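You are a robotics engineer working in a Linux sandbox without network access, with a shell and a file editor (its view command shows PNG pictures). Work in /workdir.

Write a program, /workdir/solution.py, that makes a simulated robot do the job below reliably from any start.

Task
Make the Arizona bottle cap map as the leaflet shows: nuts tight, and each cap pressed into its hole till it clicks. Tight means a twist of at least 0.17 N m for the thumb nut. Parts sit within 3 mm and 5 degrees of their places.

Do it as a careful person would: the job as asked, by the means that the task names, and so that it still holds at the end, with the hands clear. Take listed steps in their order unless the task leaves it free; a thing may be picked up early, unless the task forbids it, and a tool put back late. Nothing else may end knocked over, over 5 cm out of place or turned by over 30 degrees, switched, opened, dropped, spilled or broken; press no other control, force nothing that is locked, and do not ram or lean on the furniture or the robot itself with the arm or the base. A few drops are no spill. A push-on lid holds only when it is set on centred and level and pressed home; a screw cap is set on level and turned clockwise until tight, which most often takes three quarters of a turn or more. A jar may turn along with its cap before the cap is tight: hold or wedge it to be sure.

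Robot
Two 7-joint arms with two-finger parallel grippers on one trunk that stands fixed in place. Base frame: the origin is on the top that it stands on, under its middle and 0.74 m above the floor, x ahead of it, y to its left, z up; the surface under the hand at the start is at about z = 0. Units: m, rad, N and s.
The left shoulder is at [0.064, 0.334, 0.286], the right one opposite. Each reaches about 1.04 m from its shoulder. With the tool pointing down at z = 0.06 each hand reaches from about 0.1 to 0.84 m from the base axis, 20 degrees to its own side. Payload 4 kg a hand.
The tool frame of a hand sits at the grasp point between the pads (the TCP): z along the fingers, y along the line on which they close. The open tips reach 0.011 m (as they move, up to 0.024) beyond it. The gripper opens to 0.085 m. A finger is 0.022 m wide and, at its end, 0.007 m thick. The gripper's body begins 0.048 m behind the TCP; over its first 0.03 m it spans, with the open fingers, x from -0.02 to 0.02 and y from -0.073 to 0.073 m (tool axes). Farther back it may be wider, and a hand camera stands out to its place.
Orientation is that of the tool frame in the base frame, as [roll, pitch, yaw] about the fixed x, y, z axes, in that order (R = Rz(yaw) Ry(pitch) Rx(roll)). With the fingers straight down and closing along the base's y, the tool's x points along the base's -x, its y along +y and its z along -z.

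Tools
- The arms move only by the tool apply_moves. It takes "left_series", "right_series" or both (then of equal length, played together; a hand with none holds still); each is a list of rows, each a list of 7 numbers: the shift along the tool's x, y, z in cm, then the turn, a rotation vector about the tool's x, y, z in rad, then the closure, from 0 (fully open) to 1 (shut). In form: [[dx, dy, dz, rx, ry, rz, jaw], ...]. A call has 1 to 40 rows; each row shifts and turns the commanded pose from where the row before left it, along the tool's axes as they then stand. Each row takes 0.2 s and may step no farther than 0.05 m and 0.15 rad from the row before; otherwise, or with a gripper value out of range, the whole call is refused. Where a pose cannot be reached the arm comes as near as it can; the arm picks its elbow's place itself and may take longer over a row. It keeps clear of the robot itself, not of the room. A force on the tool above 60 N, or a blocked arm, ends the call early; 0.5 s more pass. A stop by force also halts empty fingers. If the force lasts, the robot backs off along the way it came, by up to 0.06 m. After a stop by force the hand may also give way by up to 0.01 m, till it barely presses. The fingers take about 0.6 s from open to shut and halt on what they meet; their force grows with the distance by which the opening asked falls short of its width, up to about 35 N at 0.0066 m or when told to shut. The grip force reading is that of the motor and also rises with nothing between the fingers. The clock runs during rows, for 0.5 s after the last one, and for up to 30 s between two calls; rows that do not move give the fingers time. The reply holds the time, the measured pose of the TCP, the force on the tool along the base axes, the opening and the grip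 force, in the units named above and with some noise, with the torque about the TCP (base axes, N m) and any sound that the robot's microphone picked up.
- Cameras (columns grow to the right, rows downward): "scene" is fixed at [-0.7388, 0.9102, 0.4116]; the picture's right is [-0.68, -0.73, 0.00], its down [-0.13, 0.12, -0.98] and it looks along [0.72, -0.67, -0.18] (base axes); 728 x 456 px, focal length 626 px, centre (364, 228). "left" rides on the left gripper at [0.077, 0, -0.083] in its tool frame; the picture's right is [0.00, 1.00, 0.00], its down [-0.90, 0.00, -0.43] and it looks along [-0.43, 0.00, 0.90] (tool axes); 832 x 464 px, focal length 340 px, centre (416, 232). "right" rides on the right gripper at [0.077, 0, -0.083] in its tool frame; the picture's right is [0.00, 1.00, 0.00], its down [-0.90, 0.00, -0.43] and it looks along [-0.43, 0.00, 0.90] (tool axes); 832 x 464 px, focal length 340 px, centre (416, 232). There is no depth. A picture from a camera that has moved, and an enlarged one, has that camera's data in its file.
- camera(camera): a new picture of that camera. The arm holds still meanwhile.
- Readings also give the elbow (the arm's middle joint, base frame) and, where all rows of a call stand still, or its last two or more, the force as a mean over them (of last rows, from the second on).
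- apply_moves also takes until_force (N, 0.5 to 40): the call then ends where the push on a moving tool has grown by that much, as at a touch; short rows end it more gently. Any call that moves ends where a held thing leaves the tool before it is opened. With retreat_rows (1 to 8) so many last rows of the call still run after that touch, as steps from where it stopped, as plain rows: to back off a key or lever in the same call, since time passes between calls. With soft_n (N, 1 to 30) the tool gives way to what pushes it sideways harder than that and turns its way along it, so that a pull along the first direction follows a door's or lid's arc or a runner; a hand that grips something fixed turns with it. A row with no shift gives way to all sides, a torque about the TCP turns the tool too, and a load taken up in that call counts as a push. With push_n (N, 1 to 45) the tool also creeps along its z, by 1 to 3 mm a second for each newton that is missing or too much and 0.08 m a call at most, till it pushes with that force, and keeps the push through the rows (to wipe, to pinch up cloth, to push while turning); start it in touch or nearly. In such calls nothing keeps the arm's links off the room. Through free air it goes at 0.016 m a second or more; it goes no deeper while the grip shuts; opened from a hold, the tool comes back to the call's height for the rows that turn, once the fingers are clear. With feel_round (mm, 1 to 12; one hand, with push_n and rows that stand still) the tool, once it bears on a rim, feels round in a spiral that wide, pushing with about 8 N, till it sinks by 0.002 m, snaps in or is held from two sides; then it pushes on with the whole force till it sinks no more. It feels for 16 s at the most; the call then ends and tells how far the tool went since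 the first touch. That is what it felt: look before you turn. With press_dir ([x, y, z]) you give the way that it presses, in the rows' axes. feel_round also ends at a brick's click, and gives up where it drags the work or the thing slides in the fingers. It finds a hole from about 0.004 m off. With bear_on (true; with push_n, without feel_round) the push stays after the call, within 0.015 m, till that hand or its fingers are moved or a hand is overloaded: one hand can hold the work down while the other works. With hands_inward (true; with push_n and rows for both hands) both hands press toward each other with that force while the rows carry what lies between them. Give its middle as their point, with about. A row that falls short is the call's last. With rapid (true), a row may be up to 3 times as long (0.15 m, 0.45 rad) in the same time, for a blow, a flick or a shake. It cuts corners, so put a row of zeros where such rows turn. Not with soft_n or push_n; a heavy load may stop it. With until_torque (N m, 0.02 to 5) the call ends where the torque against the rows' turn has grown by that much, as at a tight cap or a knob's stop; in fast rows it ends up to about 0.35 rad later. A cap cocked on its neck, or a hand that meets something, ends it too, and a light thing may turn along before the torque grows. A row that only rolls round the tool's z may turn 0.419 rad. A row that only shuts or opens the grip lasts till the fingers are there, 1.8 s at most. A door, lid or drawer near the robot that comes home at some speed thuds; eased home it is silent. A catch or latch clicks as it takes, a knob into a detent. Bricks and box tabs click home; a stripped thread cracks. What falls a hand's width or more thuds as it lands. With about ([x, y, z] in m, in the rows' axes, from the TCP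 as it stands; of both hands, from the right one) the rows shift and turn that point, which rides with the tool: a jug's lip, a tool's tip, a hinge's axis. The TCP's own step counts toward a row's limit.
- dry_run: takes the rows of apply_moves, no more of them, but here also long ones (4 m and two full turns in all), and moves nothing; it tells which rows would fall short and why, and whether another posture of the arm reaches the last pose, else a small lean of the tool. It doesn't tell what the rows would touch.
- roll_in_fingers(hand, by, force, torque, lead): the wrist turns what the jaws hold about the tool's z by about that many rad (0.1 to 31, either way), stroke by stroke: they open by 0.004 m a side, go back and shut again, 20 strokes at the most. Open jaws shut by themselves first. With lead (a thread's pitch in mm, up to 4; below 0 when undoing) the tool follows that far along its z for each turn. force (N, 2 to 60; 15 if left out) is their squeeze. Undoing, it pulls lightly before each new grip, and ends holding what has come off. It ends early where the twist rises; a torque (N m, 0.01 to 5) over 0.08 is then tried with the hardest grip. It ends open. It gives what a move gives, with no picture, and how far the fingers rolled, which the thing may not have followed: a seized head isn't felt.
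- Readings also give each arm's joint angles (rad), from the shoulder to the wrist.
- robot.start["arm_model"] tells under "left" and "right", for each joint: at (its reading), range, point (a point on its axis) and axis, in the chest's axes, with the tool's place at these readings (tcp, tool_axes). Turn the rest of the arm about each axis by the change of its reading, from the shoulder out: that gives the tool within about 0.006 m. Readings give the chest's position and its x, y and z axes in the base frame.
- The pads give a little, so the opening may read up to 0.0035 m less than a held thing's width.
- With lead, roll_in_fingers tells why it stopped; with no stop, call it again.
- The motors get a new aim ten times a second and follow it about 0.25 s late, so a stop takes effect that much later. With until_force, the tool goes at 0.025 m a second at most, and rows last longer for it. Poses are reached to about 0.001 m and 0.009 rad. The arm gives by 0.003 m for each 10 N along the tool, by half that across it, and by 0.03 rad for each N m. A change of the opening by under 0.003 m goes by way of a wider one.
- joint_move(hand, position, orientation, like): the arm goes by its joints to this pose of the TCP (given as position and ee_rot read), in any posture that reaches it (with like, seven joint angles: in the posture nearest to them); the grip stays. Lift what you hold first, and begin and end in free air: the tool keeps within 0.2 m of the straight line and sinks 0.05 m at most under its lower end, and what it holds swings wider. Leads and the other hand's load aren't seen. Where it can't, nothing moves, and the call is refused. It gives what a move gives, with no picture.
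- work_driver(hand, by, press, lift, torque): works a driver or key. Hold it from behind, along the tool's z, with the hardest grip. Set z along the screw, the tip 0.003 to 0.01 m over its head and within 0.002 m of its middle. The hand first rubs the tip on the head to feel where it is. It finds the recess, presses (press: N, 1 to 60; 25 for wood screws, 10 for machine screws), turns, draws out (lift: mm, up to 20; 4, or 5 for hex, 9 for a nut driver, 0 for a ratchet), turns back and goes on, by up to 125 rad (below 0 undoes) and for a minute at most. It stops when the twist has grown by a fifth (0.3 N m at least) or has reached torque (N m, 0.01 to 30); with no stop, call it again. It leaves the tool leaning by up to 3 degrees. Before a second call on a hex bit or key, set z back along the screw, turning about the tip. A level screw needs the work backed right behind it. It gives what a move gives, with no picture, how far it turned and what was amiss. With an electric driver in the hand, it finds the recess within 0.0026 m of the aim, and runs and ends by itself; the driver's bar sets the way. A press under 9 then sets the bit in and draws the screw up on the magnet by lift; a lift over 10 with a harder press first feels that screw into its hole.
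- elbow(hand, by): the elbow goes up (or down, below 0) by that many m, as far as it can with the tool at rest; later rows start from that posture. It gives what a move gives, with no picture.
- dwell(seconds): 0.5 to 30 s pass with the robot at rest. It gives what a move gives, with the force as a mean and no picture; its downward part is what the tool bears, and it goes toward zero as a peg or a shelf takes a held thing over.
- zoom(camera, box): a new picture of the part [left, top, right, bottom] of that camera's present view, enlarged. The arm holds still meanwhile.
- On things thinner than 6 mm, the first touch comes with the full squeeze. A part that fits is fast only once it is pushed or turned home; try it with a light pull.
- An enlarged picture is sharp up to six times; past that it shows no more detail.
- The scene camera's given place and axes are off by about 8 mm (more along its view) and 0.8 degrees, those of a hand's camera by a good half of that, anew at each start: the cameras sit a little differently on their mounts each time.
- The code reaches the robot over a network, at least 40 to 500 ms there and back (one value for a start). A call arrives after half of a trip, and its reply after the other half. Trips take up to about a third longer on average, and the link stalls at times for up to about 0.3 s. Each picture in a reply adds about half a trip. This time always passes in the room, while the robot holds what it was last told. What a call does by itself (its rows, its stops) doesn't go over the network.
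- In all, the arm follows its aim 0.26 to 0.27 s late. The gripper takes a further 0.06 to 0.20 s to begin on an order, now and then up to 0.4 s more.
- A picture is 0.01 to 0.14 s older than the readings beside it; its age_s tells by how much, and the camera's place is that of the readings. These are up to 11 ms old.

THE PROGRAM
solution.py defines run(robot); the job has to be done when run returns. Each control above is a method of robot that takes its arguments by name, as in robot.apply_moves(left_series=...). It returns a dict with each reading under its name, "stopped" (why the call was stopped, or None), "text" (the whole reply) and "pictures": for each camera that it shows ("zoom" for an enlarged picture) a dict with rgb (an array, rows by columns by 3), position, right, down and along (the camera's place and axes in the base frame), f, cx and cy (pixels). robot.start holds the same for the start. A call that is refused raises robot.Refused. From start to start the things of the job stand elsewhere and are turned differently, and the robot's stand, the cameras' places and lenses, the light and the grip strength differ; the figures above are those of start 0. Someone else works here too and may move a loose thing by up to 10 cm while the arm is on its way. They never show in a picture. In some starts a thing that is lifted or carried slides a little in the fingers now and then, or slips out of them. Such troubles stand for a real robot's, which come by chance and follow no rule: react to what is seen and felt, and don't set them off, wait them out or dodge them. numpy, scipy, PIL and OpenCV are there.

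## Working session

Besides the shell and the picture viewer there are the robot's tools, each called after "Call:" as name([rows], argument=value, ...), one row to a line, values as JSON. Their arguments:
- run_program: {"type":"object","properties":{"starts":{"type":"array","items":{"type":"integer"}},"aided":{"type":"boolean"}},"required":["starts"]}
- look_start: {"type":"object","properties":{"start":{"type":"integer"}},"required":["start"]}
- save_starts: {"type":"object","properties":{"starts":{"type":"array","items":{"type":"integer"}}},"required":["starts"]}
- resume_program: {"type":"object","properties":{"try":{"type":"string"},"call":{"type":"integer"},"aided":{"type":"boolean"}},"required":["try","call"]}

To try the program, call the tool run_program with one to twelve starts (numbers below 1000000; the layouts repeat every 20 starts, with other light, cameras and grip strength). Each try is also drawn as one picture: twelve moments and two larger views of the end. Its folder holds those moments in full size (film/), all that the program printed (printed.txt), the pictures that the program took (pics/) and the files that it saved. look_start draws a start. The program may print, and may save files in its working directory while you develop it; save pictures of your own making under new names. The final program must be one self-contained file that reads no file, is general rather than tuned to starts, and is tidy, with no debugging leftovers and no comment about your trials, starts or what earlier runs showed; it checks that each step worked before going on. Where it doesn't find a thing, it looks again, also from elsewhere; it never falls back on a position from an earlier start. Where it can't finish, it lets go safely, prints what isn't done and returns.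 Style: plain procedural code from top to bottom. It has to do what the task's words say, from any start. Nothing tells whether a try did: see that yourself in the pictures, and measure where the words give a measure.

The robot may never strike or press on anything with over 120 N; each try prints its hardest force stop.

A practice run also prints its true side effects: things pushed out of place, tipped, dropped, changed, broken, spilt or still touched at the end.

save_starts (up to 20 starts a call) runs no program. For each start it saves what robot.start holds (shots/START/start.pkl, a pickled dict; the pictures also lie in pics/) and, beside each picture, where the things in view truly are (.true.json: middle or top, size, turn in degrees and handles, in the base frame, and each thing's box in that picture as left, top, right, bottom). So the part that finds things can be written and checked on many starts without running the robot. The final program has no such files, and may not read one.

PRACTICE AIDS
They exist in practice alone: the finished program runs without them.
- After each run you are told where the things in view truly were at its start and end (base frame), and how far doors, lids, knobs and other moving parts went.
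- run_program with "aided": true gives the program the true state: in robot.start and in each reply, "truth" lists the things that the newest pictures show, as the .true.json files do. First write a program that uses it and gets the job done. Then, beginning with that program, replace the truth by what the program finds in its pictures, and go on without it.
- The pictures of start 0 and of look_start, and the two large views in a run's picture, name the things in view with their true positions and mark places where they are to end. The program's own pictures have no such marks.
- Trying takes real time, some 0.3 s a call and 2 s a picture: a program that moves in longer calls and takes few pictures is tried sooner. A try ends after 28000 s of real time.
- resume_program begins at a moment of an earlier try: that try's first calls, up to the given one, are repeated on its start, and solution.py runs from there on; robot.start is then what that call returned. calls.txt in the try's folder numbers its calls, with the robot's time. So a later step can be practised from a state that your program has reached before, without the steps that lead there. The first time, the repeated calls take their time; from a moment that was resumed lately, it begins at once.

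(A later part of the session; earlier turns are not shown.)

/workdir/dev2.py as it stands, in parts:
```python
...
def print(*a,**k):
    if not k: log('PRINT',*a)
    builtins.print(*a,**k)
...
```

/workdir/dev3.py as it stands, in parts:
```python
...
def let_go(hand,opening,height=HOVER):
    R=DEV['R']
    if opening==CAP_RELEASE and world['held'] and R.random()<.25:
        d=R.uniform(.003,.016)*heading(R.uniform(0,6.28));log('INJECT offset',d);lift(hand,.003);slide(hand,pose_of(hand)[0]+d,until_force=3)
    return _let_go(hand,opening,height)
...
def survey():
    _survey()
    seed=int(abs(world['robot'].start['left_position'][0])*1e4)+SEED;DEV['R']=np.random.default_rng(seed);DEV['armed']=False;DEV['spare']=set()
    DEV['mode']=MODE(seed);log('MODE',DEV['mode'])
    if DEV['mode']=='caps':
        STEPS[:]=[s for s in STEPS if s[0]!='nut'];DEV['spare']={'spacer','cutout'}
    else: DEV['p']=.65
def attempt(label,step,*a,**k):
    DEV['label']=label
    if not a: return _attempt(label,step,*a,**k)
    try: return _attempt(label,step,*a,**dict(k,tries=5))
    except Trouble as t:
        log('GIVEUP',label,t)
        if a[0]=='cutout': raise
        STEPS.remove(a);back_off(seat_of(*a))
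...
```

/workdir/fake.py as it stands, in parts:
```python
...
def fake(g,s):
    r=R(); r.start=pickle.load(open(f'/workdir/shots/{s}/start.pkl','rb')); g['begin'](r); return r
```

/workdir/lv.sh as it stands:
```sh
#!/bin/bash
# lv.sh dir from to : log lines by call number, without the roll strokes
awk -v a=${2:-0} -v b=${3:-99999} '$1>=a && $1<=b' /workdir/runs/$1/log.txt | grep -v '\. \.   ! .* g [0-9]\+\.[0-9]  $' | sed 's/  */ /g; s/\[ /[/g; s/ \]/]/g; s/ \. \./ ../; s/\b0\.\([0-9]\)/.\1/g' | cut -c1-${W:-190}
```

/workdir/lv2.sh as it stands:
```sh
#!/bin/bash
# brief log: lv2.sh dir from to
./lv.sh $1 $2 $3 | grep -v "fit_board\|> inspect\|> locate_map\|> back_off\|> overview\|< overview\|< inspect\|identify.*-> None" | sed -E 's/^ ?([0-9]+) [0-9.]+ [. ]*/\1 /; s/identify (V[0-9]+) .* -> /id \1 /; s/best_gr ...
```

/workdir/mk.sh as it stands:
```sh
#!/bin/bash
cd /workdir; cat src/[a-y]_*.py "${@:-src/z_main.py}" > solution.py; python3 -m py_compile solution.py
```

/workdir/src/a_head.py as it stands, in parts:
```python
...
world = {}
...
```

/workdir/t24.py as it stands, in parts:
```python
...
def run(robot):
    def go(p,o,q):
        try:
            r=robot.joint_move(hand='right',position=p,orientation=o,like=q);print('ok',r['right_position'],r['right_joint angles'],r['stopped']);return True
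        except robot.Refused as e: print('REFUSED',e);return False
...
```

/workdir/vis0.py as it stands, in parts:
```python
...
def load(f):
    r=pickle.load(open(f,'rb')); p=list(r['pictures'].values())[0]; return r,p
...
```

```bash
cd /workdir; cat > /tmp/m.py <<'E'
import pickle
M={14:'real',16:'real',18:'real',0:'real',1:'caps',2:'caps',5:'caps',12:'caps',3:'all',8:'all',17:'all',4:'caps'}
D={round(pickle.load(open(f'/workdir/shots/{s}/start.pkl','rb'))['left_position'][0]+10*pickle.load(open(f'/workdir/shots/{s}/start.pkl','rb'))['right_position'][1],3):m for s,m in M.items()}
print(D,len(D))
s=open('/workdir/dev3.py').read()
s=s[:s.index('SEED=0')]+f"SEED=1\nMODES={D}\nMODE=lambda s:MODES[min(MODES,key=lambda k:abs(k-world['robot'].start['left_position'][0]-10*world['robot'].start['right_position'][1]))]\n"
s=s.replace("    else: DEV['p']=.65","    elif DEV['mode']=='real': DEV.update(p=0,cap=1900)\n    else: DEV['p']=.65").replace("and R.random()<.25:","and DEV['p'] and R.random()<.25:").replace("    if not a: return _attempt","    if not a or DEV['mode']=='real': return _attempt")
open('/workdir/dev3.py','w').write(s)
E
./py /tmp/m.py; tail -22 dev3.py; ./mk.sh src/z_main.py dev2.py dev3.py; cp -r src old/src_039
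```

```text
{-3.334: 'real', -3.137: 'real', -1.742: 'real', -4.664: 'real', -3.061: 'caps', -4.568: 'caps', -2.163: 'caps', -4.211: 'caps', -3.157: 'all', -3.562: 'all', -3.801: 'all', -3.301: 'caps'} 12
    DEV['armed']=name=='cutout' or DEV.setdefault('drops',Counter())[DEV['label']]<2
    DEV.setdefault('drops',Counter())[DEV['label']]+=1
    return _hold(hand,name,*a)
def survey():
    _survey()
    seed=int(abs(world['robot'].start['left_position'][0])*1e4)+SEED;DEV['R']=np.random.default_rng(seed);DEV['armed']=False;DEV['spare']=set()
    DEV['mode']=MODE(seed);log('MODE',DEV['mode'])
    if DEV['mode']=='caps':
        STEPS[:]=[s for s in STEPS if s[0]!='nut'];DEV['spare']={'spacer','cutout'}
    elif DEV['mode']=='real': DEV.update(p=0,cap=1900)
    else: DEV['p']=.65
def attempt(label,step,*a,**k):
    DEV['label']=label
    if not a or DEV['mode']=='real': return _attempt(label,step,*a,**k)
    try: return _attempt(label,step,*a,**dict(k,tries=5))
    except Trouble as t:
        log('GIVEUP',label,t)
        if a[0]=='cutout': raise
        STEPS.remove(a);back_off(seat_of(*a))
SEED=1
MODES={-3.334: 'real', -3.137: 'real', -1.742: 'real', -4.664: 'real', -3.061: 'caps', -4.568: 'caps', -2.163: 'caps', -4.211: 'caps', -3.157: 'all', -3.562: 'all', -3.801: 'all', -3.301: 'caps'}
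MODE=lambda s:MODES[min(MODES,key=lambda k:abs(k-world['robot'].start['left_position'][0]-10*world['robot'].start['right_position'][1]))]
```

Call:
run_program(starts=[0,1,2,3,4,5,8,12,14,16,17,18], aided=true)

```text
start 0: the program ran to its end; ended at 1758 s after 1031 calls; force stops 0; side effects: none; picture: runs/039_start0/film.png
truly, at the start (base frame, m): map plaque middle [0.27, 0.045, 0.024], turned -88.0 degrees; plywood state cutout middle [0.258, 0.322, 0.041], turned -85.0 degrees; spacer middle [0.559, -0.294, 0.006], turned -152.0 degrees; thumb nut middle [0.296, -0.475, 0.008], turned -18.0 degrees; thumb nut middle [0.435, -0.383, 0.008], turned 80.0 degrees; thumb nut middle [0.456, -0.202, 0.008], turned 150.0 degrees; yellow bottle cap middle [0.379, -0.193, 0.021], turned 0.0 degrees; red bottle cap middle [0.379, -0.131, 0.021], turned 0.0 degrees; yellow bottle cap middle [0.379, -0.255, 0.021], turned 0.0 degrees; red bottle cap middle [0.251, -0.255, 0.021], turned 0.0 degrees; red bottle cap middle [0.315, -0.255, 0.021], turned 0.0 degrees; white bottle cap middle [0.251, -0.131, 0.021], turned 0.0 degrees; red bottle cap middle [0.315, -0.317, 0.021], turned 0.0 degrees; blue bottle cap middle [0.315, -0.193, 0.021], turned 0.0 degrees; blue bottle cap middle [0.379, -0.379, 0.021], turned 0.0 degrees; blue bottle cap middle [0.379, -0.317, 0.021], turned 0.0 degrees
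truly, at the end (base frame, m): map plaque middle [0.271, 0.043, 0.024], turned -88.0 degrees; plywood state cutout middle [0.277, 0.045, 0.035], turned -88.0 degrees; thumb nut middle [0.375, 0.105, 0.045], turned 80.0 degrees; thumb nut middle [0.381, -0.034, 0.045], turned 23.0 degrees; thumb nut middle [0.181, 0.019, 0.045], turned -142.0 degrees; yellow bottle cap middle [0.375, 0.008, 0.039], turned 60.0 degrees; yellow bottle cap middle [0.373, 0.061, 0.039], turned 9.0 degrees; red bottle cap middle [0.288, -0.022, 0.039], turned 22.0 degrees; yellow bottle cap middle [0.333, 0.033, 0.039], turned -20.0 degrees; red bottle cap middle [0.335, -0.02, 0.039], turned 31.0 degrees; red bottle cap middle [0.284, 0.085, 0.039], turned -5.0 degrees; white bottle cap middle [0.286, 0.031, 0.039], turned 32.0 degrees; red bottle cap middle [0.331, 0.087, 0.039], turned 34.0 degrees; blue bottle cap middle [0.241, 0.03, 0.039], turned -16.0 degrees; blue bottle cap middle [0.2, 0.066, 0.039], turned 89.0 degrees; blue bottle cap middle [0.239, 0.083, 0.039], turned 15.0 degrees
spacer 3: the spacer slipped out of the right hand
nut 2: the nut slipped out of the right hand
The map is finished.

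start 1: the program ran to its end; ended at 1751 s after 921 calls; force stops 0; side effects: none; picture: runs/039_start1/film.png
truly, at the start (base frame, m): map plaque middle [0.316, 0.11, 0.024], turned -82.0 degrees; plywood state cutout middle [0.307, 0.383, 0.041], turned -95.0 degrees; spacer middle [0.221, -0.129, 0.016], turned -47.0 degrees; spacer middle [0.284, -0.459, 0.006], turned -19.0 degrees; spacer middle [0.543, -0.214, 0.006], turned -102.0 degrees; thumb nut middle [0.155, -0.268, 0.008], turned -40.0 degrees; thumb nut middle [0.177, -0.326, 0.008], turned 89.0 degrees; thumb nut middle [0.507, -0.354, 0.008], turned 16.0 degrees; yellow bottle cap middle [0.429, -0.143, 0.021], turned 0.0 degrees; yellow bottle cap middle [0.365, -0.329, 0.021], turned 0.0 degrees; red bottle cap middle [0.429, -0.081, 0.021], turned 0.0 degrees; yellow bottle cap middle [0.429, -0.205, 0.021], turned 0.0 degrees; red bottle cap middle [0.301, -0.205, 0.021], turned 0.0 degrees; red bottle cap middle [0.365, -0.205, 0.021], turned 0.0 degrees; white bottle cap middle [0.301, -0.081, 0.021], turned 0.0 degrees; red bottle cap middle [0.365, -0.267, 0.021], turned 0.0 degrees
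truly, at the end (base frame, m): map plaque middle [0.316, 0.11, 0.024], turned -82.0 degrees; plywood state cutout middle [0.32, 0.112, 0.035], turned -82.0 degrees; spacer middle [0.414, 0.181, 0.026], turned -17.0 degrees; thumb nut middle [0.155, -0.268, 0.008], turned -40.0 degrees; thumb nut middle [0.177, -0.326, 0.008], turned 89.0 degrees; thumb nut middle [0.507, -0.354, 0.008], turned 16.0 degrees; yellow bottle cap middle [0.421, 0.086, 0.039], turned -11.0 degrees; yellow bottle cap middle [0.377, 0.106, 0.039], turned 64.0 degrees; red bottle cap middle [0.338, 0.043, 0.039], turned -28.0 degrees; yellow bottle cap middle [0.414, 0.138, 0.039], turned -5.0 degrees; red bottle cap middle [0.384, 0.053, 0.039], turned 0.0 degrees; red bottle cap middle [0.37, 0.159, 0.039], turned 43.0 degrees; white bottle cap middle [0.331, 0.1, 0.039], turned 38.0 degrees; red bottle cap middle [0.323, 0.153, 0.039], turned 11.0 degrees; blue bottle cap middle [0.322, -0.032, 0.003], turned 144.0 degrees; blue bottle cap middle [0.429, -0.329, 0.021], turned 0.0 degrees
white 7: the white slipped out of the left hand
yellow 4: the yellow slipped out of the left hand
yellow 1: the yellow slipped out of the left hand
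red 6: the red slipped out of the left hand
blue 10: the blue slipped out of the left hand
eturn play(hand, np.zeros((1, 6)))
  File "solution.py", line 375, in play
    return call("apply_moves", **{hand + "_series": rows}, **options)
  File "solution.py", line 359, in call
    reply = world["reply"] = getattr(world["robot"], control)(**arguments)
                             ~~~~~~~~~~~~~~~~~~~~~~~~~~~~~~~~^^^^^^^^^^^^^
  File "solution.py", line 2233, in w
    if world.get('reply',{}).get('clock',0)>DEV.get('cap',1900): raise RuntimeError('dev time cap')
                                                                 ^^^^^^^^^^^^^^^^^^^^^^^^^^^^^^^^^^
RuntimeError: dev time cap

start 2: the program ran to its end; ended at 1755 s after 908 calls; force stops 0; side effects: none; picture: runs/039_start2/film.png
truly, at the start (base frame, m): map plaque middle [0.373, 0.049, 0.024], turned -92.0 degrees; plywood state cutout middle [0.37, 0.318, 0.041], turned -85.0 degrees; spacer middle [0.386, -0.437, 0.006], turned -142.0 degrees; spacer middle [0.202, -0.307, 0.006], turned -65.0 degrees; spacer middle [0.308, -0.383, 0.016], turned -46.0 degrees; thumb nut middle [0.332, -0.337, 0.018], turned -154.0 degrees; thumb nut middle [0.263, -0.373, 0.018], turned -91.0 degrees; thumb nut middle [0.545, -0.203, 0.008], turned -49.0 degrees; yellow bottle cap middle [0.479, -0.193, 0.021], turned 0.0 degrees; yellow bottle cap middle [0.415, -0.379, 0.021], turned 0.0 degrees; red bottle cap middle [0.479, -0.131, 0.021], turned 0.0 degrees; yellow bottle cap middle [0.479, -0.255, 0.021], turned 0.0 degrees; red bottle cap middle [0.351, -0.255, 0.021], turned 0.0 degrees; red bottle cap middle [0.415, -0.255, 0.021], turned 0.0 degrees; white bottle cap middle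 [0.351, -0.131, 0.021], turned 0.0 degrees; red bottle cap middle [0.415, -0.317, 0.021], turned 0.0 degrees
truly, at the end (base frame, m): map plaque middle [0.373, 0.049, 0.024], turned -92.0 degrees; plywood state cutout middle [0.377, 0.051, 0.035], turned -92.0 degrees; thumb nut middle [0.332, -0.337, 0.018], turned -154.0 degrees; thumb nut middle [0.263, -0.373, 0.018], turned -91.0 degrees; thumb nut middle [0.545, -0.203, 0.008], turned -49.0 degrees; yellow bottle cap middle [0.483, -0.036, 0.044], turned 14.0 degrees; yellow bottle cap middle [0.435, 0.034, 0.034], turned 81.0 degrees; red bottle cap middle [0.442, -0.087, 0.014], turned 163.0 degrees; yellow bottle cap middle [0.473, 0.008, 0.039], turned 3.0 degrees; red bottle cap middle [0.431, -0.018, 0.039], turned -22.0 degrees; red bottle cap middle [0.384, -0.016, 0.04], turned -43.0 degrees; white bottle cap middle [0.351, -0.131, 0.021], turned 0.0 degrees; red bottle cap middle [0.415, -0.317, 0.021], turned 0.0 degrees; blue bottle cap middle [0.415, -0.193, 0.021], turned 0.0 degrees; blue bottle cap middle [0.479, -0.379, 0.021], turned 0.0 degrees; blue bottle cap middle [0.479, -0.317, 0.021], turned 0.0 degrees
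red 5: the red slipped out of the left hand
yellow 2: the yellow slipped out of the left hand
yellow 4: the cap does not lie at its hole
yellow 4: no hand can get above [0.43 0.04 0.04]
File "solution.py", line 2217, in w
    try: r=f(*a,**k)
           ~^^^^^^^^
  File "solution.py", line 637, in overview
    views.append(snap(hand))
                 ~~~~^^^^^^
  File "solution.py", line 554, in snap
    picture = world["robot"].camera(camera=hand)["pictures"][hand]
              ~~~~~~~~~~~~~~~~~~~~~^^^^^^^^^^^^^
  File "solution.py", line 2233, in w
    if world.get('reply',{}).get('clock',0)>DEV.get('cap',1900): raise RuntimeError('dev time cap')
                                                                 ^^^^^^^^^^^^^^^^^^^^^^^^^^^^^^^^^^
RuntimeError: dev time cap

start 3: the program ran to its end; ended at 1752 s after 1005 calls; force stops 0; side effects: map cap is still touched; picture: runs/039_start3/film.png
truly, at the start (base frame, m): map plaque middle [0.331, 0.12, 0.024], turned -97.0 degrees; plywood state cutout middle [0.329, 0.427, 0.041], turned -78.0 degrees; spacer middle [0.516, -0.412, 0.006], turned 23.0 degrees; spacer middle [0.306, -0.188, 0.016], turned -29.0 degrees; spacer middle [0.446, -0.387, 0.006], turned 173.0 degrees; thumb nut middle [0.24, -0.065, 0.008], turned 113.0 degrees; thumb nut middle [0.262, -0.318, 0.018], turned 50.0 degrees; thumb nut middle [0.568, -0.213, 0.008], turned 64.0 degrees; yellow bottle cap middle [0.479, -0.143, 0.021], turned 0.0 degrees; yellow bottle cap middle [0.415, -0.329, 0.021], turned 0.0 degrees; red bottle cap middle [0.479, -0.081, 0.021], turned 0.0 degrees; yellow bottle cap middle [0.479, -0.205, 0.021], turned 0.0 degrees; red bottle cap middle [0.351, -0.205, 0.021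], turned 0.0 degrees; red bottle cap middle [0.415, -0.205, 0.021], turned 0.0 degrees; white bottle cap middle [0.351, -0.081, 0.021], turned 0.0 degrees; red bottle cap middle [0.415, -0.267, 0.021], turned 0.0 degrees
truly, at the end (base frame, m): map plaque middle [0.33, 0.119, 0.024], turned -97.0 degrees; plywood state cutout middle [0.335, 0.12, 0.035], turned -97.0 degrees; thumb nut middle [0.237, 0.11, 0.045], turned 84.0 degrees; thumb nut middle [0.442, 0.162, 0.045], turned 169.0 degrees; thumb nut middle [0.425, 0.024, 0.045], turned -73.0 degrees; yellow bottle cap middle [0.426, 0.068, 0.039], turned 45.0 degrees; yellow bottle cap middle [0.415, -0.329, 0.021], turned 0.0 degrees; red bottle cap middle [0.382, 0.046, 0.039], turned 31.0 degrees; yellow bottle cap middle [0.479, -0.205, 0.021], turned 0.0 degrees; red bottle cap middle [0.311, -0.061, 0.013], turned 144.0 degrees; red bottle cap middle [0.448, -0.047, 0.009], turned -102.0 degrees; white bottle cap middle [0.352, -0.081, 0.021], turned -3.0 degrees; red bottle cap middle [0.336, 0.053, 0.04], turned 74.0 degrees; blue bottle cap middle [0.415, -0.143, 0.021], turned 0.0 degrees; blue bottle cap middle [0.479, -0.329, 0.021], turned 0.0 degrees; blue bottle cap middle [0.479, -0.267, 0.021], turned 0.0 degrees
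spacer 2: the spacer slipped out of the left hand
spacer 2: the spacer slipped out of the right hand
spacer 3: the spacer slipped out of the right hand
spacer 3: the spacer slipped out of the right hand
spacer 3: the spacer does not go onto its stud
spacer 1: the spacer slipped out of the right hand
cutout 1: the cutout slipped out of the left hand
nut 3: the nut slipped out of the right hand
nut 3: the nut slipped out of the right hand
nut 1: the nut slipped out of the left hand
red 5: the red slipped out of the left hand
red 8: the red slipped out of the left hand
eturn play(hand, steps, **options)
  File "solution.py", line 375, in play
    return call("apply_moves", **{hand + "_series": rows}, **options)
  File "solution.py", line 359, in call
    reply = world["reply"] = getattr(world["robot"], control)(**arguments)
                             ~~~~~~~~~~~~~~~~~~~~~~~~~~~~~~~~^^^^^^^^^^^^^
  File "solution.py", line 2233, in w
    if world.get('reply',{}).get('clock',0)>DEV.get('cap',1900): raise RuntimeError('dev time cap')
                                                                 ^^^^^^^^^^^^^^^^^^^^^^^^^^^^^^^^^^
RuntimeError: dev time cap

start 4: the program ran to its end; ended at 1751 s after 1040 calls; force stops 0; side effects: map cap is still touched; picture: runs/039_start4/film.png
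truly, at the start (base frame, m): map plaque middle [0.214, 0.098, 0.024], turned -90.0 degrees; plywood state cutout middle [0.276, 0.39, 0.041], turned -63.0 degrees; spacer middle [0.457, -0.394, 0.006], turned 46.0 degrees; spacer middle [0.496, -0.286, 0.006], turned -146.0 degrees; spacer middle [0.257, -0.346, 0.016], turned -1.0 degrees; thumb nut middle [0.309, -0.311, 0.018], turned 92.0 degrees; thumb nut middle [0.497, -0.141, 0.008], turned 157.0 degrees; thumb nut middle [0.498, -0.339, 0.008], turned 56.0 degrees; yellow bottle cap middle [0.429, -0.143, 0.021], turned 0.0 degrees; yellow bottle cap middle [0.365, -0.329, 0.021], turned 0.0 degrees; red bottle cap middle [0.429, -0.081, 0.021], turned 0.0 degrees; yellow bottle cap middle [0.429, -0.205, 0.021], turned 0.0 degrees; red bottle cap middle [0.301, -0.205, 0.021], turned 0.0 degrees; red bottle cap middle [0.365, -0.205, 0.021], turned 0.0 degrees; white bottle cap middle [0.301, -0.081, 0.021], turned 0.0 degrees; red bottle cap middle [0.365, -0.267, 0.021], turned 0.0 degrees
truly, at the end (base frame, m): map plaque middle [0.213, 0.097, 0.024], turned -90.0 degrees; plywood state cutout middle [0.218, 0.098, 0.035], turned -90.0 degrees; thumb nut middle [0.309, -0.311, 0.018], turned 92.0 degrees; thumb nut middle [0.498, -0.339, 0.008], turned 56.0 degrees; yellow bottle cap middle [0.315, 0.058, 0.039], turned 48.0 degrees; yellow bottle cap middle [0.274, 0.085, 0.039], turned 18.0 degrees; red bottle cap middle [0.227, 0.138, 0.039], turned 96.0 degrees; yellow bottle cap middle [0.315, 0.111, 0.039], turned -42.0 degrees; red bottle cap middle [0.274, 0.031, 0.039], turned -29.0 degrees; red bottle cap middle [0.274, 0.138, 0.039], turned 13.0 degrees; white bottle cap middle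 [0.227, 0.085, 0.039], turned 0.0 degrees; red bottle cap middle [0.227, 0.031, 0.039], turned 63.0 degrees; blue bottle cap middle [0.182, 0.031, 0.039], turned 80.0 degrees; blue bottle cap middle [0.132, 0.029, 0.039], turned 168.0 degrees; blue bottle cap middle [0.247, 0.019, 0.082], turned 18.0 degrees; blue bottle cap middle [0.325, -0.051, 0.011], turned 0.0 degrees
spacer 1: the spacer does not go onto its stud
red 5: the red slipped out of the left hand
red 8: the red slipped out of the left hand
yellow 4: the yellow slipped out of the left hand
yellow 1: the yellow slipped out of the right hand
red 3: the red slipped out of the right hand
red 6: the red slipped out of the left hand
red 6: the red slipped out of the left hand
blue 13: the blue slipped out of the right hand
blue 13: the blue slipped out of the right hand
blue 10: the blue slipped out of the right hand
blue 10: the blue slipped out of the right hand
hand=hand, position=tcp[0].tolist(), like=posture.tolist(),
                 orientation=Rotation.from_matrix(tool[0]).as_euler("xyz").tolist())
  File "solution.py", line 359, in call
    reply = world["reply"] = getattr(world["robot"], control)(**arguments)
                             ~~~~~~~~~~~~~~~~~~~~~~~~~~~~~~~~^^^^^^^^^^^^^
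  File "solution.py", line 2233, in w
    if world.get('reply',{}).get('clock',0)>DEV.get('cap',1900): raise RuntimeError('dev time cap')
                                                                 ^^^^^^^^^^^^^^^^^^^^^^^^^^^^^^^^^^
RuntimeError: dev time cap

start 5: the program ran to its end; ended at 1466 s after 832 calls; force stops 0; side effects: none; picture: runs/039_start5/film.png
truly, at the start (base frame, m): map plaque middle [0.325, 0.113, 0.024], turned -91.0 degrees; plywood state cutout middle [0.329, 0.378, 0.041], turned -85.0 degrees; spacer middle [0.262, -0.401, 0.006], turned -81.0 degrees; spacer middle [0.313, -0.27, 0.016], turned 101.0 degrees; spacer middle [0.586, -0.182, 0.006], turned -130.0 degrees; thumb nut middle [0.253, -0.132, 0.018], turned 137.0 degrees; thumb nut middle [0.153, -0.101, 0.008], turned -142.0 degrees; thumb nut middle [0.522, -0.298, 0.008], turned 142.0 degrees; yellow bottle cap middle [0.429, -0.143, 0.021], turned 0.0 degrees; yellow bottle cap middle [0.365, -0.329, 0.021], turned 0.0 degrees; red bottle cap middle [0.429, -0.081, 0.021], turned 0.0 degrees; yellow bottle cap middle [0.429, -0.205, 0.021], turned 0.0 degrees; red bottle cap middle [0.301, -0.205, 0.021], turned 0.0 degrees; red bottle cap middle [0.365, -0.205, 0.021], turned 0.0 degrees; white bottle cap middle [0.301, -0.081, 0.021], turned 0.0 degrees; red bottle cap middle [0.365, -0.267, 0.021], turned 0.0 degrees
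truly, at the end (base frame, m): map plaque middle [0.325, 0.113, 0.024], turned -91.0 degrees; plywood state cutout middle [0.331, 0.114, 0.035], turned -91.0 degrees; thumb nut middle [0.254, -0.132, 0.018], turned 137.0 degrees; thumb nut middle [0.153, -0.101, 0.008], turned -142.0 degrees; thumb nut middle [0.522, -0.298, 0.008], turned 142.0 degrees; yellow bottle cap middle [0.428, 0.073, 0.039], turned 70.0 degrees; yellow bottle cap middle [0.428, 0.126, 0.039], turned 34.0 degrees; red bottle cap middle [0.386, 0.047, 0.039], turned 28.0 degrees; yellow bottle cap middle [0.387, 0.1, 0.039], turned 74.0 degrees; red bottle cap middle [0.339, 0.047, 0.039], turned 60.0 degrees; red bottle cap middle [0.388, 0.154, 0.039], turned 57.0 degrees; white bottle cap middle [0.34, 0.101, 0.039], turned 2.0 degrees; red bottle cap middle [0.341, 0.154, 0.039], turned 43.0 degrees; blue bottle cap middle [0.244, 0.046, 0.039], turned 43.0 degrees; blue bottle cap middle [0.295, 0.101, 0.039], turned 30.0 degrees; blue bottle cap middle [0.294, 0.048, 0.039], turned 47.0 degrees
yellow 1: the yellow slipped out of the right hand
blue 13: the blue slipped out of the left hand
blue 13: the blue slipped out of the left hand
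blue 12: the blue slipped out of the left hand
blue 9: no free way for the left arm
blue 9: no free way for the left arm
blue 9: no free way for the left arm
blue 9: no free way for the left arm
blue 9: no free way for the left arm
Stopped: no free way for the left arm
The map is finished.

start 8: the program ran to its end; ended at 1751 s after 900 calls; force stops 1, the hardest at 60 N; side effects: none; picture: runs/039_start8/film.png
truly, at the start (base frame, m): map plaque middle [0.333, 0.1, 0.024], turned -90.0 degrees; plywood state cutout middle [0.297, 0.384, 0.041], turned -117.0 degrees; spacer middle [0.499, -0.196, 0.006], turned -96.0 degrees; spacer middle [0.261, -0.183, 0.016], turned 114.0 degrees; spacer middle [0.169, -0.127, 0.006], turned -82.0 degrees; thumb nut middle [0.141, -0.232, 0.008], turned -150.0 degrees; thumb nut middle [0.141, -0.053, 0.008], turned 43.0 degrees; thumb nut middle [0.221, -0.364, 0.013], turned -17.0 degrees; yellow bottle cap middle [0.429, -0.143, 0.021], turned 0.0 degrees; yellow bottle cap middle [0.365, -0.329, 0.021], turned 0.0 degrees; red bottle cap middle [0.429, -0.081, 0.021], turned 0.0 degrees; yellow bottle cap middle [0.429, -0.205, 0.021], turned 0.0 degrees; red bottle cap middle [0.301, -0.205, 0.021], turned 0.0 degrees; red bottle cap middle [0.365, -0.205, 0.021], turned 0.0 degrees; white bottle cap middle [0.301, -0.081, 0.021], turned 0.0 degrees; red bottle cap middle [0.365, -0.267, 0.021], turned 0.0 degrees
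truly, at the end (base frame, m): map plaque middle [0.333, 0.101, 0.024], turned -90.0 degrees; plywood state cutout middle [0.337, 0.102, 0.035], turned -90.0 degrees; thumb nut middle [0.242, 0.08, 0.045], turned -19.0 degrees; thumb nut middle [0.439, 0.019, 0.045], turned 153.0 degrees; thumb nut middle [0.439, 0.158, 0.045], turned 134.0 degrees; yellow bottle cap middle [0.384, -0.062, 0.013], turned 40.0 degrees; yellow bottle cap middle [0.434, 0.062, 0.039], turned 89.0 degrees; red bottle cap middle [0.346, 0.035, 0.039], turned 24.0 degrees; yellow bottle cap middle [0.447, -0.132, 0.019], turned 104.0 degrees; red bottle cap middle [0.343, -0.102, 0.013], turned 11.0 degrees; red bottle cap middle [0.345, -0.14, 0.021], turned -5.0 degrees; white bottle cap middle [0.301, -0.081, 0.021], turned 0.0 degrees; red bottle cap middle [0.393, 0.035, 0.039], turned -31.0 degrees; blue bottle cap middle [0.365, -0.143, 0.021], turned -1.0 degrees; blue bottle cap middle [0.429, -0.329, 0.021], turned 0.0 degrees; blue bottle cap middle [0.429, -0.267, 0.021], turned 0.0 degrees
spacer 2: the spacer slipped out of the left hand
spacer 1: the spacer slipped out of the left hand
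spacer 1: the spacer slipped out of the left hand
cutout 1: the cutout slipped out of the left hand
cutout 1: the cutout does not go onto the studs
nut 3: the nut slipped out of the left hand
nut 3: the nut slipped out of the left hand
red 8: the red slipped out of the left hand
red 8: the red slipped out of the left hand
red 8: the red slipped out of the left hand
red 5: the red slipped out of the left hand
yellow 2: the yellow slipped out of the left hand
yellow 2: the yellow slipped out of the left hand
yellow 4: the yellow slipped out of the right hand
yellow 4: the yellow slipped out of the right hand
eturn play(hand, steps, **options)
  File "solution.py", line 375, in play
    return call("apply_moves", **{hand + "_series": rows}, **options)
  File "solution.py", line 359, in call
    reply = world["reply"] = getattr(world["robot"], control)(**arguments)
                             ~~~~~~~~~~~~~~~~~~~~~~~~~~~~~~~~^^^^^^^^^^^^^
  File "solution.py", line 2233, in w
    if world.get('reply',{}).get('clock',0)>DEV.get('cap',1900): raise RuntimeError('dev time cap')
                                                                 ^^^^^^^^^^^^^^^^^^^^^^^^^^^^^^^^^^
RuntimeError: dev time cap

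start 12: the program ran to its end; ended at 1612 s after 985 calls; force stops 0; side effects: none; picture: runs/039_start12/film.png
truly, at the start (base frame, m): map plaque middle [0.315, 0.001, 0.024], turned -96.0 degrees; plywood state cutout middle [0.287, 0.309, 0.041], turned -101.0 degrees; spacer middle [0.408, -0.535, 0.006], turned -34.0 degrees; spacer middle [0.274, -0.501, 0.006], turned 157.0 degrees; spacer middle [0.159, -0.33, 0.006], turned -145.0 degrees; thumb nut middle [0.515, -0.308, 0.008], turned -172.0 degrees; thumb nut middle [0.138, -0.252, 0.008], turned 126.0 degrees; thumb nut middle [0.192, -0.326, 0.012], turned -88.0 degrees; yellow bottle cap middle [0.429, -0.243, 0.021], turned 0.0 degrees; yellow bottle cap middle [0.365, -0.429, 0.021], turned 0.0 degrees; red bottle cap middle [0.429, -0.181, 0.021], turned 0.0 degrees; yellow bottle cap middle [0.429, -0.305, 0.021], turned 0.0 degrees; red bottle cap middle [0.301, -0.305, 0.021], turned 0.0 degrees; red bottle cap middle [0.365, -0.305, 0.021], turned 0.0 degrees; white bottle cap middle [0.301, -0.181, 0.021], turned 0.0 degrees; red bottle cap middle [0.365, -0.367, 0.021], turned 0.0 degrees
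truly, at the end (base frame, m): map plaque middle [0.315, 0.001, 0.024], turned -96.0 degrees; plywood state cutout middle [0.32, 0.002, 0.035], turned -95.0 degrees; thumb nut middle [0.515, -0.308, 0.008], turned -172.0 degrees; thumb nut middle [0.138, -0.252, 0.008], turned 126.0 degrees; thumb nut middle [0.192, -0.326, 0.012], turned -88.0 degrees; yellow bottle cap middle [0.413, -0.047, 0.039], turned -31.0 degrees; yellow bottle cap middle [0.418, 0.005, 0.039], turned 15.0 degrees; red bottle cap middle [0.37, -0.07, 0.039], turned 12.0 degrees; yellow bottle cap middle [0.375, -0.017, 0.039], turned 15.0 degrees; red bottle cap middle [0.323, -0.066, 0.039], turned -29.0 degrees; red bottle cap middle [0.38, 0.037, 0.04], turned 77.0 degrees; white bottle cap middle [0.328, -0.013, 0.039], turned 35.0 degrees; red bottle cap middle [0.333, 0.041, 0.039], turned 116.0 degrees; blue bottle cap middle [0.288, 0.045, 0.039], turned 92.0 degrees; blue bottle cap middle [0.278, -0.062, 0.039], turned 75.0 degrees; blue bottle cap middle [0.228, -0.059, 0.04], turned 76.0 degrees
blue 12: the blue slipped out of the left hand
blue 9: the blue slipped out of the left hand
blue 9: the blue slipped out of the left hand
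The map is finished.

start 14: the program ran to its end; ended at 1374 s after 856 calls; force stops 0; side effects: none; picture: runs/039_start14/film.png
truly, at the start (base frame, m): map plaque middle [0.359, 0.06, 0.024], turned -84.0 degrees; plywood state cutout middle [0.346, 0.339, 0.041], turned -89.0 degrees; spacer middle [0.393, -0.493, 0.006], turned -8.0 degrees; spacer middle [0.137, -0.052, 0.006], turned 65.0 degrees; spacer middle [0.549, -0.215, 0.006], turned 86.0 degrees; thumb nut middle [0.23, -0.111, 0.008], turned 100.0 degrees; thumb nut middle [0.198, -0.34, 0.008], turned 113.0 degrees; thumb nut middle [0.473, -0.437, 0.008], turned -76.0 degrees; yellow bottle cap middle [0.479, -0.193, 0.021], turned 0.0 degrees; yellow bottle cap middle [0.415, -0.379, 0.021], turned 0.0 degrees; red bottle cap middle [0.479, -0.131, 0.021], turned 0.0 degrees; yellow bottle cap middle [0.479, -0.255, 0.021], turned 0.0 degrees; red bottle cap middle [0.351, -0.255, 0.021], turned 0.0 degrees; red bottle cap middle [0.415, -0.255, 0.021], turned 0.0 degrees; white bottle cap middle [0.351, -0.131, 0.021], turned 0.0 degrees; red bottle cap middle [0.415, -0.317, 0.021], turned 0.0 degrees
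truly, at the end (base frame, m): map plaque middle [0.358, 0.059, 0.024], turned -85.0 degrees; plywood state cutout middle [0.363, 0.061, 0.035], turned -85.0 degrees; spacer middle [0.458, 0.125, 0.026], turned 113.0 degrees; thumb nut middle [0.471, -0.013, 0.045], turned -149.0 degrees; thumb nut middle [0.458, 0.126, 0.045], turned -158.0 degrees; thumb nut middle [0.27, 0.029, 0.045], turned -17.0 degrees; yellow bottle cap middle [0.463, 0.03, 0.039], turned 60.0 degrees; yellow bottle cap middle [0.458, 0.082, 0.039], turned -2.0 degrees; red bottle cap middle [0.424, -0.001, 0.039], turned 12.0 degrees; yellow bottle cap middle [0.42, 0.052, 0.039], turned 60.0 degrees; red bottle cap middle [0.377, -0.005, 0.039], turned -29.0 degrees; red bottle cap middle [0.368, 0.101, 0.039], turned 74.0 degrees; white bottle cap middle [0.373, 0.048, 0.039], turned 30.0 degrees; red bottle cap middle [0.415, 0.106, 0.039], turned 96.0 degrees; blue bottle cap middle [0.285, 0.078, 0.039], turned 75.0 degrees; blue bottle cap middle [0.328, 0.044, 0.039], turned -1.0 degrees
The map is finished.

start 16: the program ran to its end; ended at 1671 s after 1116 calls; force stops 0; side effects: none; picture: runs/039_start16/film.png
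truly, at the start (base frame, m): map plaque middle [0.383, 0.15, 0.024], turned -90.0 degrees; plywood state cutout middle [0.362, 0.421, 0.041], turned -85.0 degrees; spacer middle [0.607, -0.293, 0.006], turned 126.0 degrees; spacer middle [0.331, -0.299, 0.016], turned 92.0 degrees; thumb nut middle [0.232, -0.174, 0.008], turned 163.0 degrees; thumb nut middle [0.577, -0.169, 0.008], turned 91.0 degrees; thumb nut middle [0.192, -0.087, 0.008], turned -123.0 degrees; yellow bottle cap middle [0.479, -0.093, 0.021], turned 0.0 degrees; yellow bottle cap middle [0.415, -0.279, 0.021], turned 0.0 degrees; red bottle cap middle [0.479, -0.031, 0.021], turned 0.0 degrees; yellow bottle cap middle [0.479, -0.155, 0.021], turned 0.0 degrees; red bottle cap middle [0.351, -0.155, 0.021], turned 0.0 degrees; red bottle cap middle [0.415, -0.155, 0.021], turned 0.0 degrees; white bottle cap middle [0.351, -0.031, 0.021], turned 0.0 degrees; red bottle cap middle [0.415, -0.217, 0.021], turned 0.0 degrees; blue bottle cap middle [0.415, -0.093, 0.021], turned 0.0 degrees
truly, at the end (base frame, m): map plaque middle [0.384, 0.152, 0.024], turned -90.0 degrees; plywood state cutout middle [0.389, 0.153, 0.035], turned -90.0 degrees; thumb nut middle [0.293, 0.131, 0.045], turned 166.0 degrees; thumb nut middle [0.491, 0.208, 0.045], turned -8.0 degrees; thumb nut middle [0.49, 0.069, 0.045], turned -5.0 degrees; yellow bottle cap middle [0.445, 0.14, 0.039], turned 48.0 degrees; yellow bottle cap middle [0.486, 0.166, 0.039], turned 70.0 degrees; red bottle cap middle [0.444, 0.086, 0.039], turned 33.0 degrees; yellow bottle cap middle [0.485, 0.113, 0.04], turned -15.0 degrees; red bottle cap middle [0.398, 0.193, 0.039], turned 77.0 degrees; red bottle cap middle [0.397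, 0.086, 0.039], turned 47.0 degrees; white bottle cap middle [0.398, 0.14, 0.039], turned 29.0 degrees; red bottle cap middle [0.445, 0.193, 0.039], turned 85.0 degrees; blue bottle cap middle [0.352, 0.087, 0.039], turned 30.0 degrees; blue bottle cap middle [0.313, 0.178, 0.039], turned 86.0 degrees; blue bottle cap middle [0.353, 0.14, 0.039], turned 4.0 degrees
cutout 1: the fingers do not go into the cutout's holes
The map is finished.

start 17: the program ran to its end; ended at 1751 s after 1076 calls; force stops 0; side effects: none; picture: runs/039_start17/film.png
truly, at the start (base frame, m): map plaque middle [0.35, 0.073, 0.024], turned 98.0 degrees; plywood state cutout middle [0.383, 0.333, 0.041], turned -90.0 degrees; spacer middle [0.267, -0.195, 0.016], turned -149.0 degrees; spacer middle [0.195, -0.13, 0.006], turned -71.0 degrees; spacer middle [0.243, -0.366, 0.008], turned 92.0 degrees; thumb nut middle [0.245, -0.272, 0.008], turned 118.0 degrees; thumb nut middle [0.36, -0.473, 0.008], turned -45.0 degrees; thumb nut middle [0.272, -0.125, 0.018], turned 33.0 degrees; yellow bottle cap middle [0.479, -0.193, 0.021], turned 0.0 degrees; yellow bottle cap middle [0.415, -0.379, 0.021], turned 0.0 degrees; red bottle cap middle [0.479, -0.131, 0.021], turned 0.0 degrees; yellow bottle cap middle [0.479, -0.255, 0.021], turned 0.0 degrees; red bottle cap middle [0.351, -0.255, 0.021], turned 0.0 degrees; red bottle cap middle [0.415, -0.255, 0.021], turned 0.0 degrees; white bottle cap middle [0.351, -0.131, 0.021], turned 0.0 degrees; red bottle cap middle [0.415, -0.317, 0.021], turned 0.0 degrees
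truly, at the end (base frame, m): map plaque middle [0.349, 0.073, 0.024], turned 98.0 degrees; plywood state cutout middle [0.344, 0.07, 0.035], turned 98.0 degrees; thumb nut middle [0.436, 0.106, 0.045], turned -154.0 degrees; thumb nut middle [0.243, 0.097, 0.028], turned -38.0 degrees; thumb nut middle [0.252, 0.002, 0.045], turned -106.0 degrees; yellow bottle cap middle [0.25, 0.044, 0.039], turned 45.0 degrees; red bottle cap middle [0.294, 0.023, 0.039], turned -47.0 degrees; yellow bottle cap middle [0.287, 0.076, 0.039], turned 169.0 degrees; red bottle cap middle [0.341, 0.029, 0.039], turned 64.0 degrees; red bottle cap middle [0.415, -0.255, 0.021], turned 0.0 degrees; white bottle cap middle [0.343, 0.01, 0.043], turned 23.0 degrees; blue bottle cap middle [0.415, -0.193, 0.021], turned 0.0 degrees; blue bottle cap middle [0.479, -0.379, 0.021], turned 0.0 degrees; blue bottle cap middle [0.479, -0.317, 0.021], turned 0.0 degrees; blue bottle cap middle [0.415, -0.131, 0.021], turned 0.0 degrees; blue bottle cap middle [0.351, -0.193, 0.021], turned 0.0 degrees
spacer 3: the spacer slipped out of the right hand
spacer 3: the spacer slipped out of the right hand
spacer 2: the spacer slipped out of the left hand
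spacer 2: the spacer slipped out of the left hand
cutout 1: the cutout slipped out of the left hand
nut 3: the nut slipped out of the left hand
nut 2: the nut slipped out of the right hand
nut 2: the nut slipped out of the right hand
nut 2: no hand can get above [0.24 0.09 0.04]
nut 2: no hand can get above [0.24 0.09 0.03]
nut 2: no hand can get above [0.24 0.1  0.03]
yellow 4: the yellow slipped out of the right hand
yellow 4: the yellow slipped out of the right hand
white 7: the white slipped out of the right hand
again
    seen = identify([snap(hand, part["centre"], 0.085)], part["centre"], 0.006, [part["name"]], part)
                     ~~~~^^^^^^^^^^^^^^^^^^^^^^^^^^^^^
  File "solution.py", line 561, in snap
    picture = world["robot"].zoom(camera=hand, box=box)["pictures"]["zoom"]
              ~~~~~~~~~~~~~~~~~~~^^^^^^^^^^^^^^^^^^^^^^
  File "solution.py", line 2233, in w
    if world.get('reply',{}).get('clock',0)>DEV.get('cap',1900): raise RuntimeError('dev time cap')
                                                                 ^^^^^^^^^^^^^^^^^^^^^^^^^^^^^^^^^^
RuntimeError: dev time cap

start 18: the program ran to its end; ended at 1481 s after 781 calls; force stops 0; side effects: none; picture: runs/039_start18/film.png
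truly, at the start (base frame, m): map plaque middle [0.354, 0.111, 0.024], turned 97.0 degrees; plywood state cutout middle [0.375, 0.384, 0.041], turned -97.0 degrees; spacer middle [0.492, -0.399, 0.006], turned -147.0 degrees; spacer middle [0.605, -0.223, 0.006], turned 122.0 degrees; spacer middle [0.123, -0.016, 0.006], turned -5.0 degrees; thumb nut middle [0.538, -0.27, 0.008], turned -137.0 degrees; thumb nut middle [0.37, -0.368, 0.008], turned 113.0 degrees; thumb nut middle [0.3, -0.399, 0.008], turned 67.0 degrees; yellow bottle cap middle [0.479, -0.143, 0.021], turned 0.0 degrees; yellow bottle cap middle [0.415, -0.329, 0.021], turned 0.0 degrees; red bottle cap middle [0.479, -0.081, 0.021], turned 0.0 degrees; yellow bottle cap middle [0.479, -0.205, 0.021], turned 0.0 degrees; red bottle cap middle [0.351, -0.205, 0.021], turned 0.0 degrees; red bottle cap middle [0.415, -0.205, 0.021], turned 0.0 degrees; white bottle cap middle [0.351, -0.081, 0.021], turned 0.0 degrees; red bottle cap middle [0.415, -0.267, 0.021], turned 0.0 degrees
truly, at the end (base frame, m): map plaque middle [0.351, 0.111, 0.024], turned 97.0 degrees; plywood state cutout middle [0.346, 0.108, 0.035], turned 97.0 degrees; thumb nut middle [0.253, 0.041, 0.045], turned 57.0 degrees; thumb nut middle [0.438, 0.143, 0.045], turned -40.0 degrees; thumb nut middle [0.235, 0.179, 0.045], turned -122.0 degrees; yellow bottle cap middle [0.251, 0.084, 0.039], turned 25.0 degrees; yellow bottle cap middle [0.245, 0.136, 0.039], turned 1.0 degrees; red bottle cap middle [0.295, 0.062, 0.039], turned 42.0 degrees; yellow bottle cap middle [0.289, 0.115, 0.039], turned 15.0 degrees; red bottle cap middle [0.329, 0.174, 0.039], turned 77.0 degrees; red bottle cap middle [0.342, 0.068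, 0.039], turned -2.0 degrees; white bottle cap middle [0.335, 0.121, 0.039], turned 31.0 degrees; red bottle cap middle [0.282, 0.168, 0.039], turned 42.0 degrees; blue bottle cap middle [0.424, 0.094, 0.039], turned 44.0 degrees; blue bottle cap middle [0.373, 0.179, 0.039], turned 2.0 degrees; blue bottle cap middle [0.38, 0.126, 0.039], turned 16.0 degrees
The map is finished.
```

```bash
cd /workdir; for s in 0 14 16 18 12 5 4 1; do echo "$s: snaps $(grep -c snap runs/039_start$s/moves.txt) press_home $(grep -c '> press_home' runs/039_start$s/log.txt) drags $(grep -c '> drag' runs/039_start$s/log.txt) touches $(grep -c '= touch' runs/039_start$s/log.txt) $(tail -1 runs/039_start$s/log.txt)"; done; grep -n "> fit_cap" runs/039_start16/log.txt
```

```text
0: snaps 13 press_home 13 drags 0 touches 16 1031 1758.2 END real 2212 cpu 115
14: snaps 13 press_home 13 drags 1 touches 17  856 1374.3 END real 1772 cpu 86
16: snaps 13 press_home 13 drags 3 touches 20 1116 1671.3 END real 2017 cpu 92
18: snaps 13 press_home 13 drags 0 touches 16  781 1480.5 END real 1810 cpu 71
12: snaps 13 press_home 13 drags 2 touches 17  985 1612.3 END real 2039 cpu 287
5: snaps 12 press_home 12 drags 6 touches 20  832 1465.6 END real 1836 cpu 257
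4: snaps 10 press_home 10 drags 6 touches 16 1040 1751.1 END real 2001 cpu 194
1: snaps 9 press_home 10 drags 8 touches 23  921 1750.8 END real 1890 cpu 197
264: 595 1030.2 > fit_cap red 4
281: 625 1069.0 > fit_cap red 7
298: 660 1111.6 > fit_cap yellow 1
329: 739 1207.5 > fit_cap yellow 3
346: 776 1251.0 > fit_cap white 6
363: 812 1294.7 > fit_cap yellow 0
380: 850 1342.1 > fit_cap red 2
397: 888 1389.5 > fit_cap red 5
414: 925 1436.5 > fit_cap blue 12
431: 966 1484.0 > fit_cap blue 10
448:1005 1528.7 > fit_cap blue 9
465:1028 1561.5 > fit_cap blue 11
482:1076 1617.2 > fit_cap blue 8
```

```bash
cd /workdir; W=170 ./lv2.sh 039_start16 660 739; grep -h "= touch" runs/039_start{0,14,16,18,12,5,4,1}/log.txt | grep " 18 ->\| 30 ->" | awk '{print $(NF-2), $NF}' | sort | uniq -c | awk '{printf "%s:%s(%s) ", $2,$3,$1}'
```

```text
660 > fit_cap yellow 1
660 grip plan(right .02 lean 0 side 75 [.4791 -.0927 .0384] side) 
663 identify [V663] [.4791 -.0927 .0211] .0060 [yellow] yellow([.4791 -.0927 .0211] .00) -> yellow([.4795 -.0927 .0212] .50) 
678 pick False 
678 grip plan(right .04 lean 0 side 105 [.4791 -.1546 .0384] side) 
681 identify [V681] [.4791 -.1546 .0211] .0060 [yellow] yellow([.4791 -.1546 .0211] .00) -> yellow([.4798 -.1555 .0212] .50) 
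690 ! r z .0379 F [-.8, -.3, .4] w .0302 g 10.7 
692 pick True 
692 plan_put [.4857 .1132 .039] -> plan(right .04 lean 0 side 90 [.4857 .1131 .0636]) 
695 > lower_to_hole [.486 .1133 .039]
699 refit_held -> None held(yellow [-.0002 .0003 .0178] ax [-.012 .003 -1.])
699 poise [.486 .1133 .039] .0180 .3000 -> [[.4857 .1134 .0568],z[-0. 0. -1.]] 
709 > press_home yellow 1
710 identify [V710] [.486 .1133 .039] .0240 [yellow] yellow([.486 .1133 .04] .00) -> yellow([.4876 .1132 .04] .42) 
710 make_out V710 [.486 .1133 .039] .0240 [yellow] yellow([.486 .1133 .04] .00) -> yellow([.4876 .1132 .04] .42) 
710 seen_on_seat V710 yellow 1 -> yellow([.4876 .1132 .04] .42) 
710 look_at_cap yellow 1 -> [yellow([.4876 .1132 .04] .42),[-.0016 .0001 0.]] 
715 touch right [.486 .1133 .0421] 18 -> .0424 
718 identify [V718] [.486 .1133 .039] .0240 [yellow] yellow([.486 .1133 .04] .00) -> yellow([.4889 .1128 .039][-.18 -.03 .98] .46) 
718 make_out V718 [.486 .1133 .039] .0240 [yellow] yellow([.486 .1133 .04] .00) -> yellow([.4889 .1128 .039][-.18 -.03 .98] .46) 
718 seen_on_seat V718 yellow 1 -> yellow([.4889 .1128 .039][-.18 -.03 .98] .46) 
718 look_at_cap yellow 1 -> [yellow([.4889 .1128 .039][-.18 -.03 .98] .46),[-.0035 .0004 0.]] 
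718 > drag yellow([.4889 .1128 .039][-.18 -.03 .98] .46) [.007 -.0008 -0.] [-.0035 .0004 0.]
729 touch right [.4959 .1121 .0424] 2 -> .0438 
732 ! r z .1067 F [-.1, .0, -.3] w .0 g 23.9 ['heard: snap']
734 identify [V734] [.486 .1133 .039] .0240 [yellow] yellow([.486 .1133 .04] .00) -> yellow([.4855 .1124 .039] .55) 
734 make_out V734 [.486 .1133 .039] .0240 [yellow] yellow([.486 .1133 .04] .00) -> yellow([.4855 .1124 .039] .55) 
734 seen_on_seat V734 yellow 1 -> yellow([.4855 .1124 .039] .55) 
734 look_at_cap yellow 1 -> [yellow([.4855 .1124 .039] .55),[.0005 .0009 0.]] 
738 touch right [.486 .1133 .0421] 30 -> .0423 
739 > fit_cap yellow 3
739 grip plan(right .03 lean 0 side 45 [.4795 -.0927 .0384] side) 
18:0.0360(1) 18:0.0370(2) 18:0.0379(1) 18:0.0382(1) 18:0.0386(1) 18:0.0392(1) 18:0.0397(1) 18:0.0409(1) 18:0.0410(3) 18:0.0411(4) 18:0.0412(11) 18:0.0413(13) 18:0.0414(22) 18:0.0415(17) 18:0.0416(7) 18:0.0417(5) 18:0.0424(1) 18:0.0428(1) 18:0.0431(1) 18:0.0432(1) 30:0.0357(1) 30:0.0362(1) 30:0.0363(1) 30:0.0365(1) 30:0.0378(1) 30:0.0381(1) 30:0.0387(1) 30:0.0388(1) 30:0.0390(1) 30:0.0410(1) 30:0.0413(1) 30:0.0423(1) 
```

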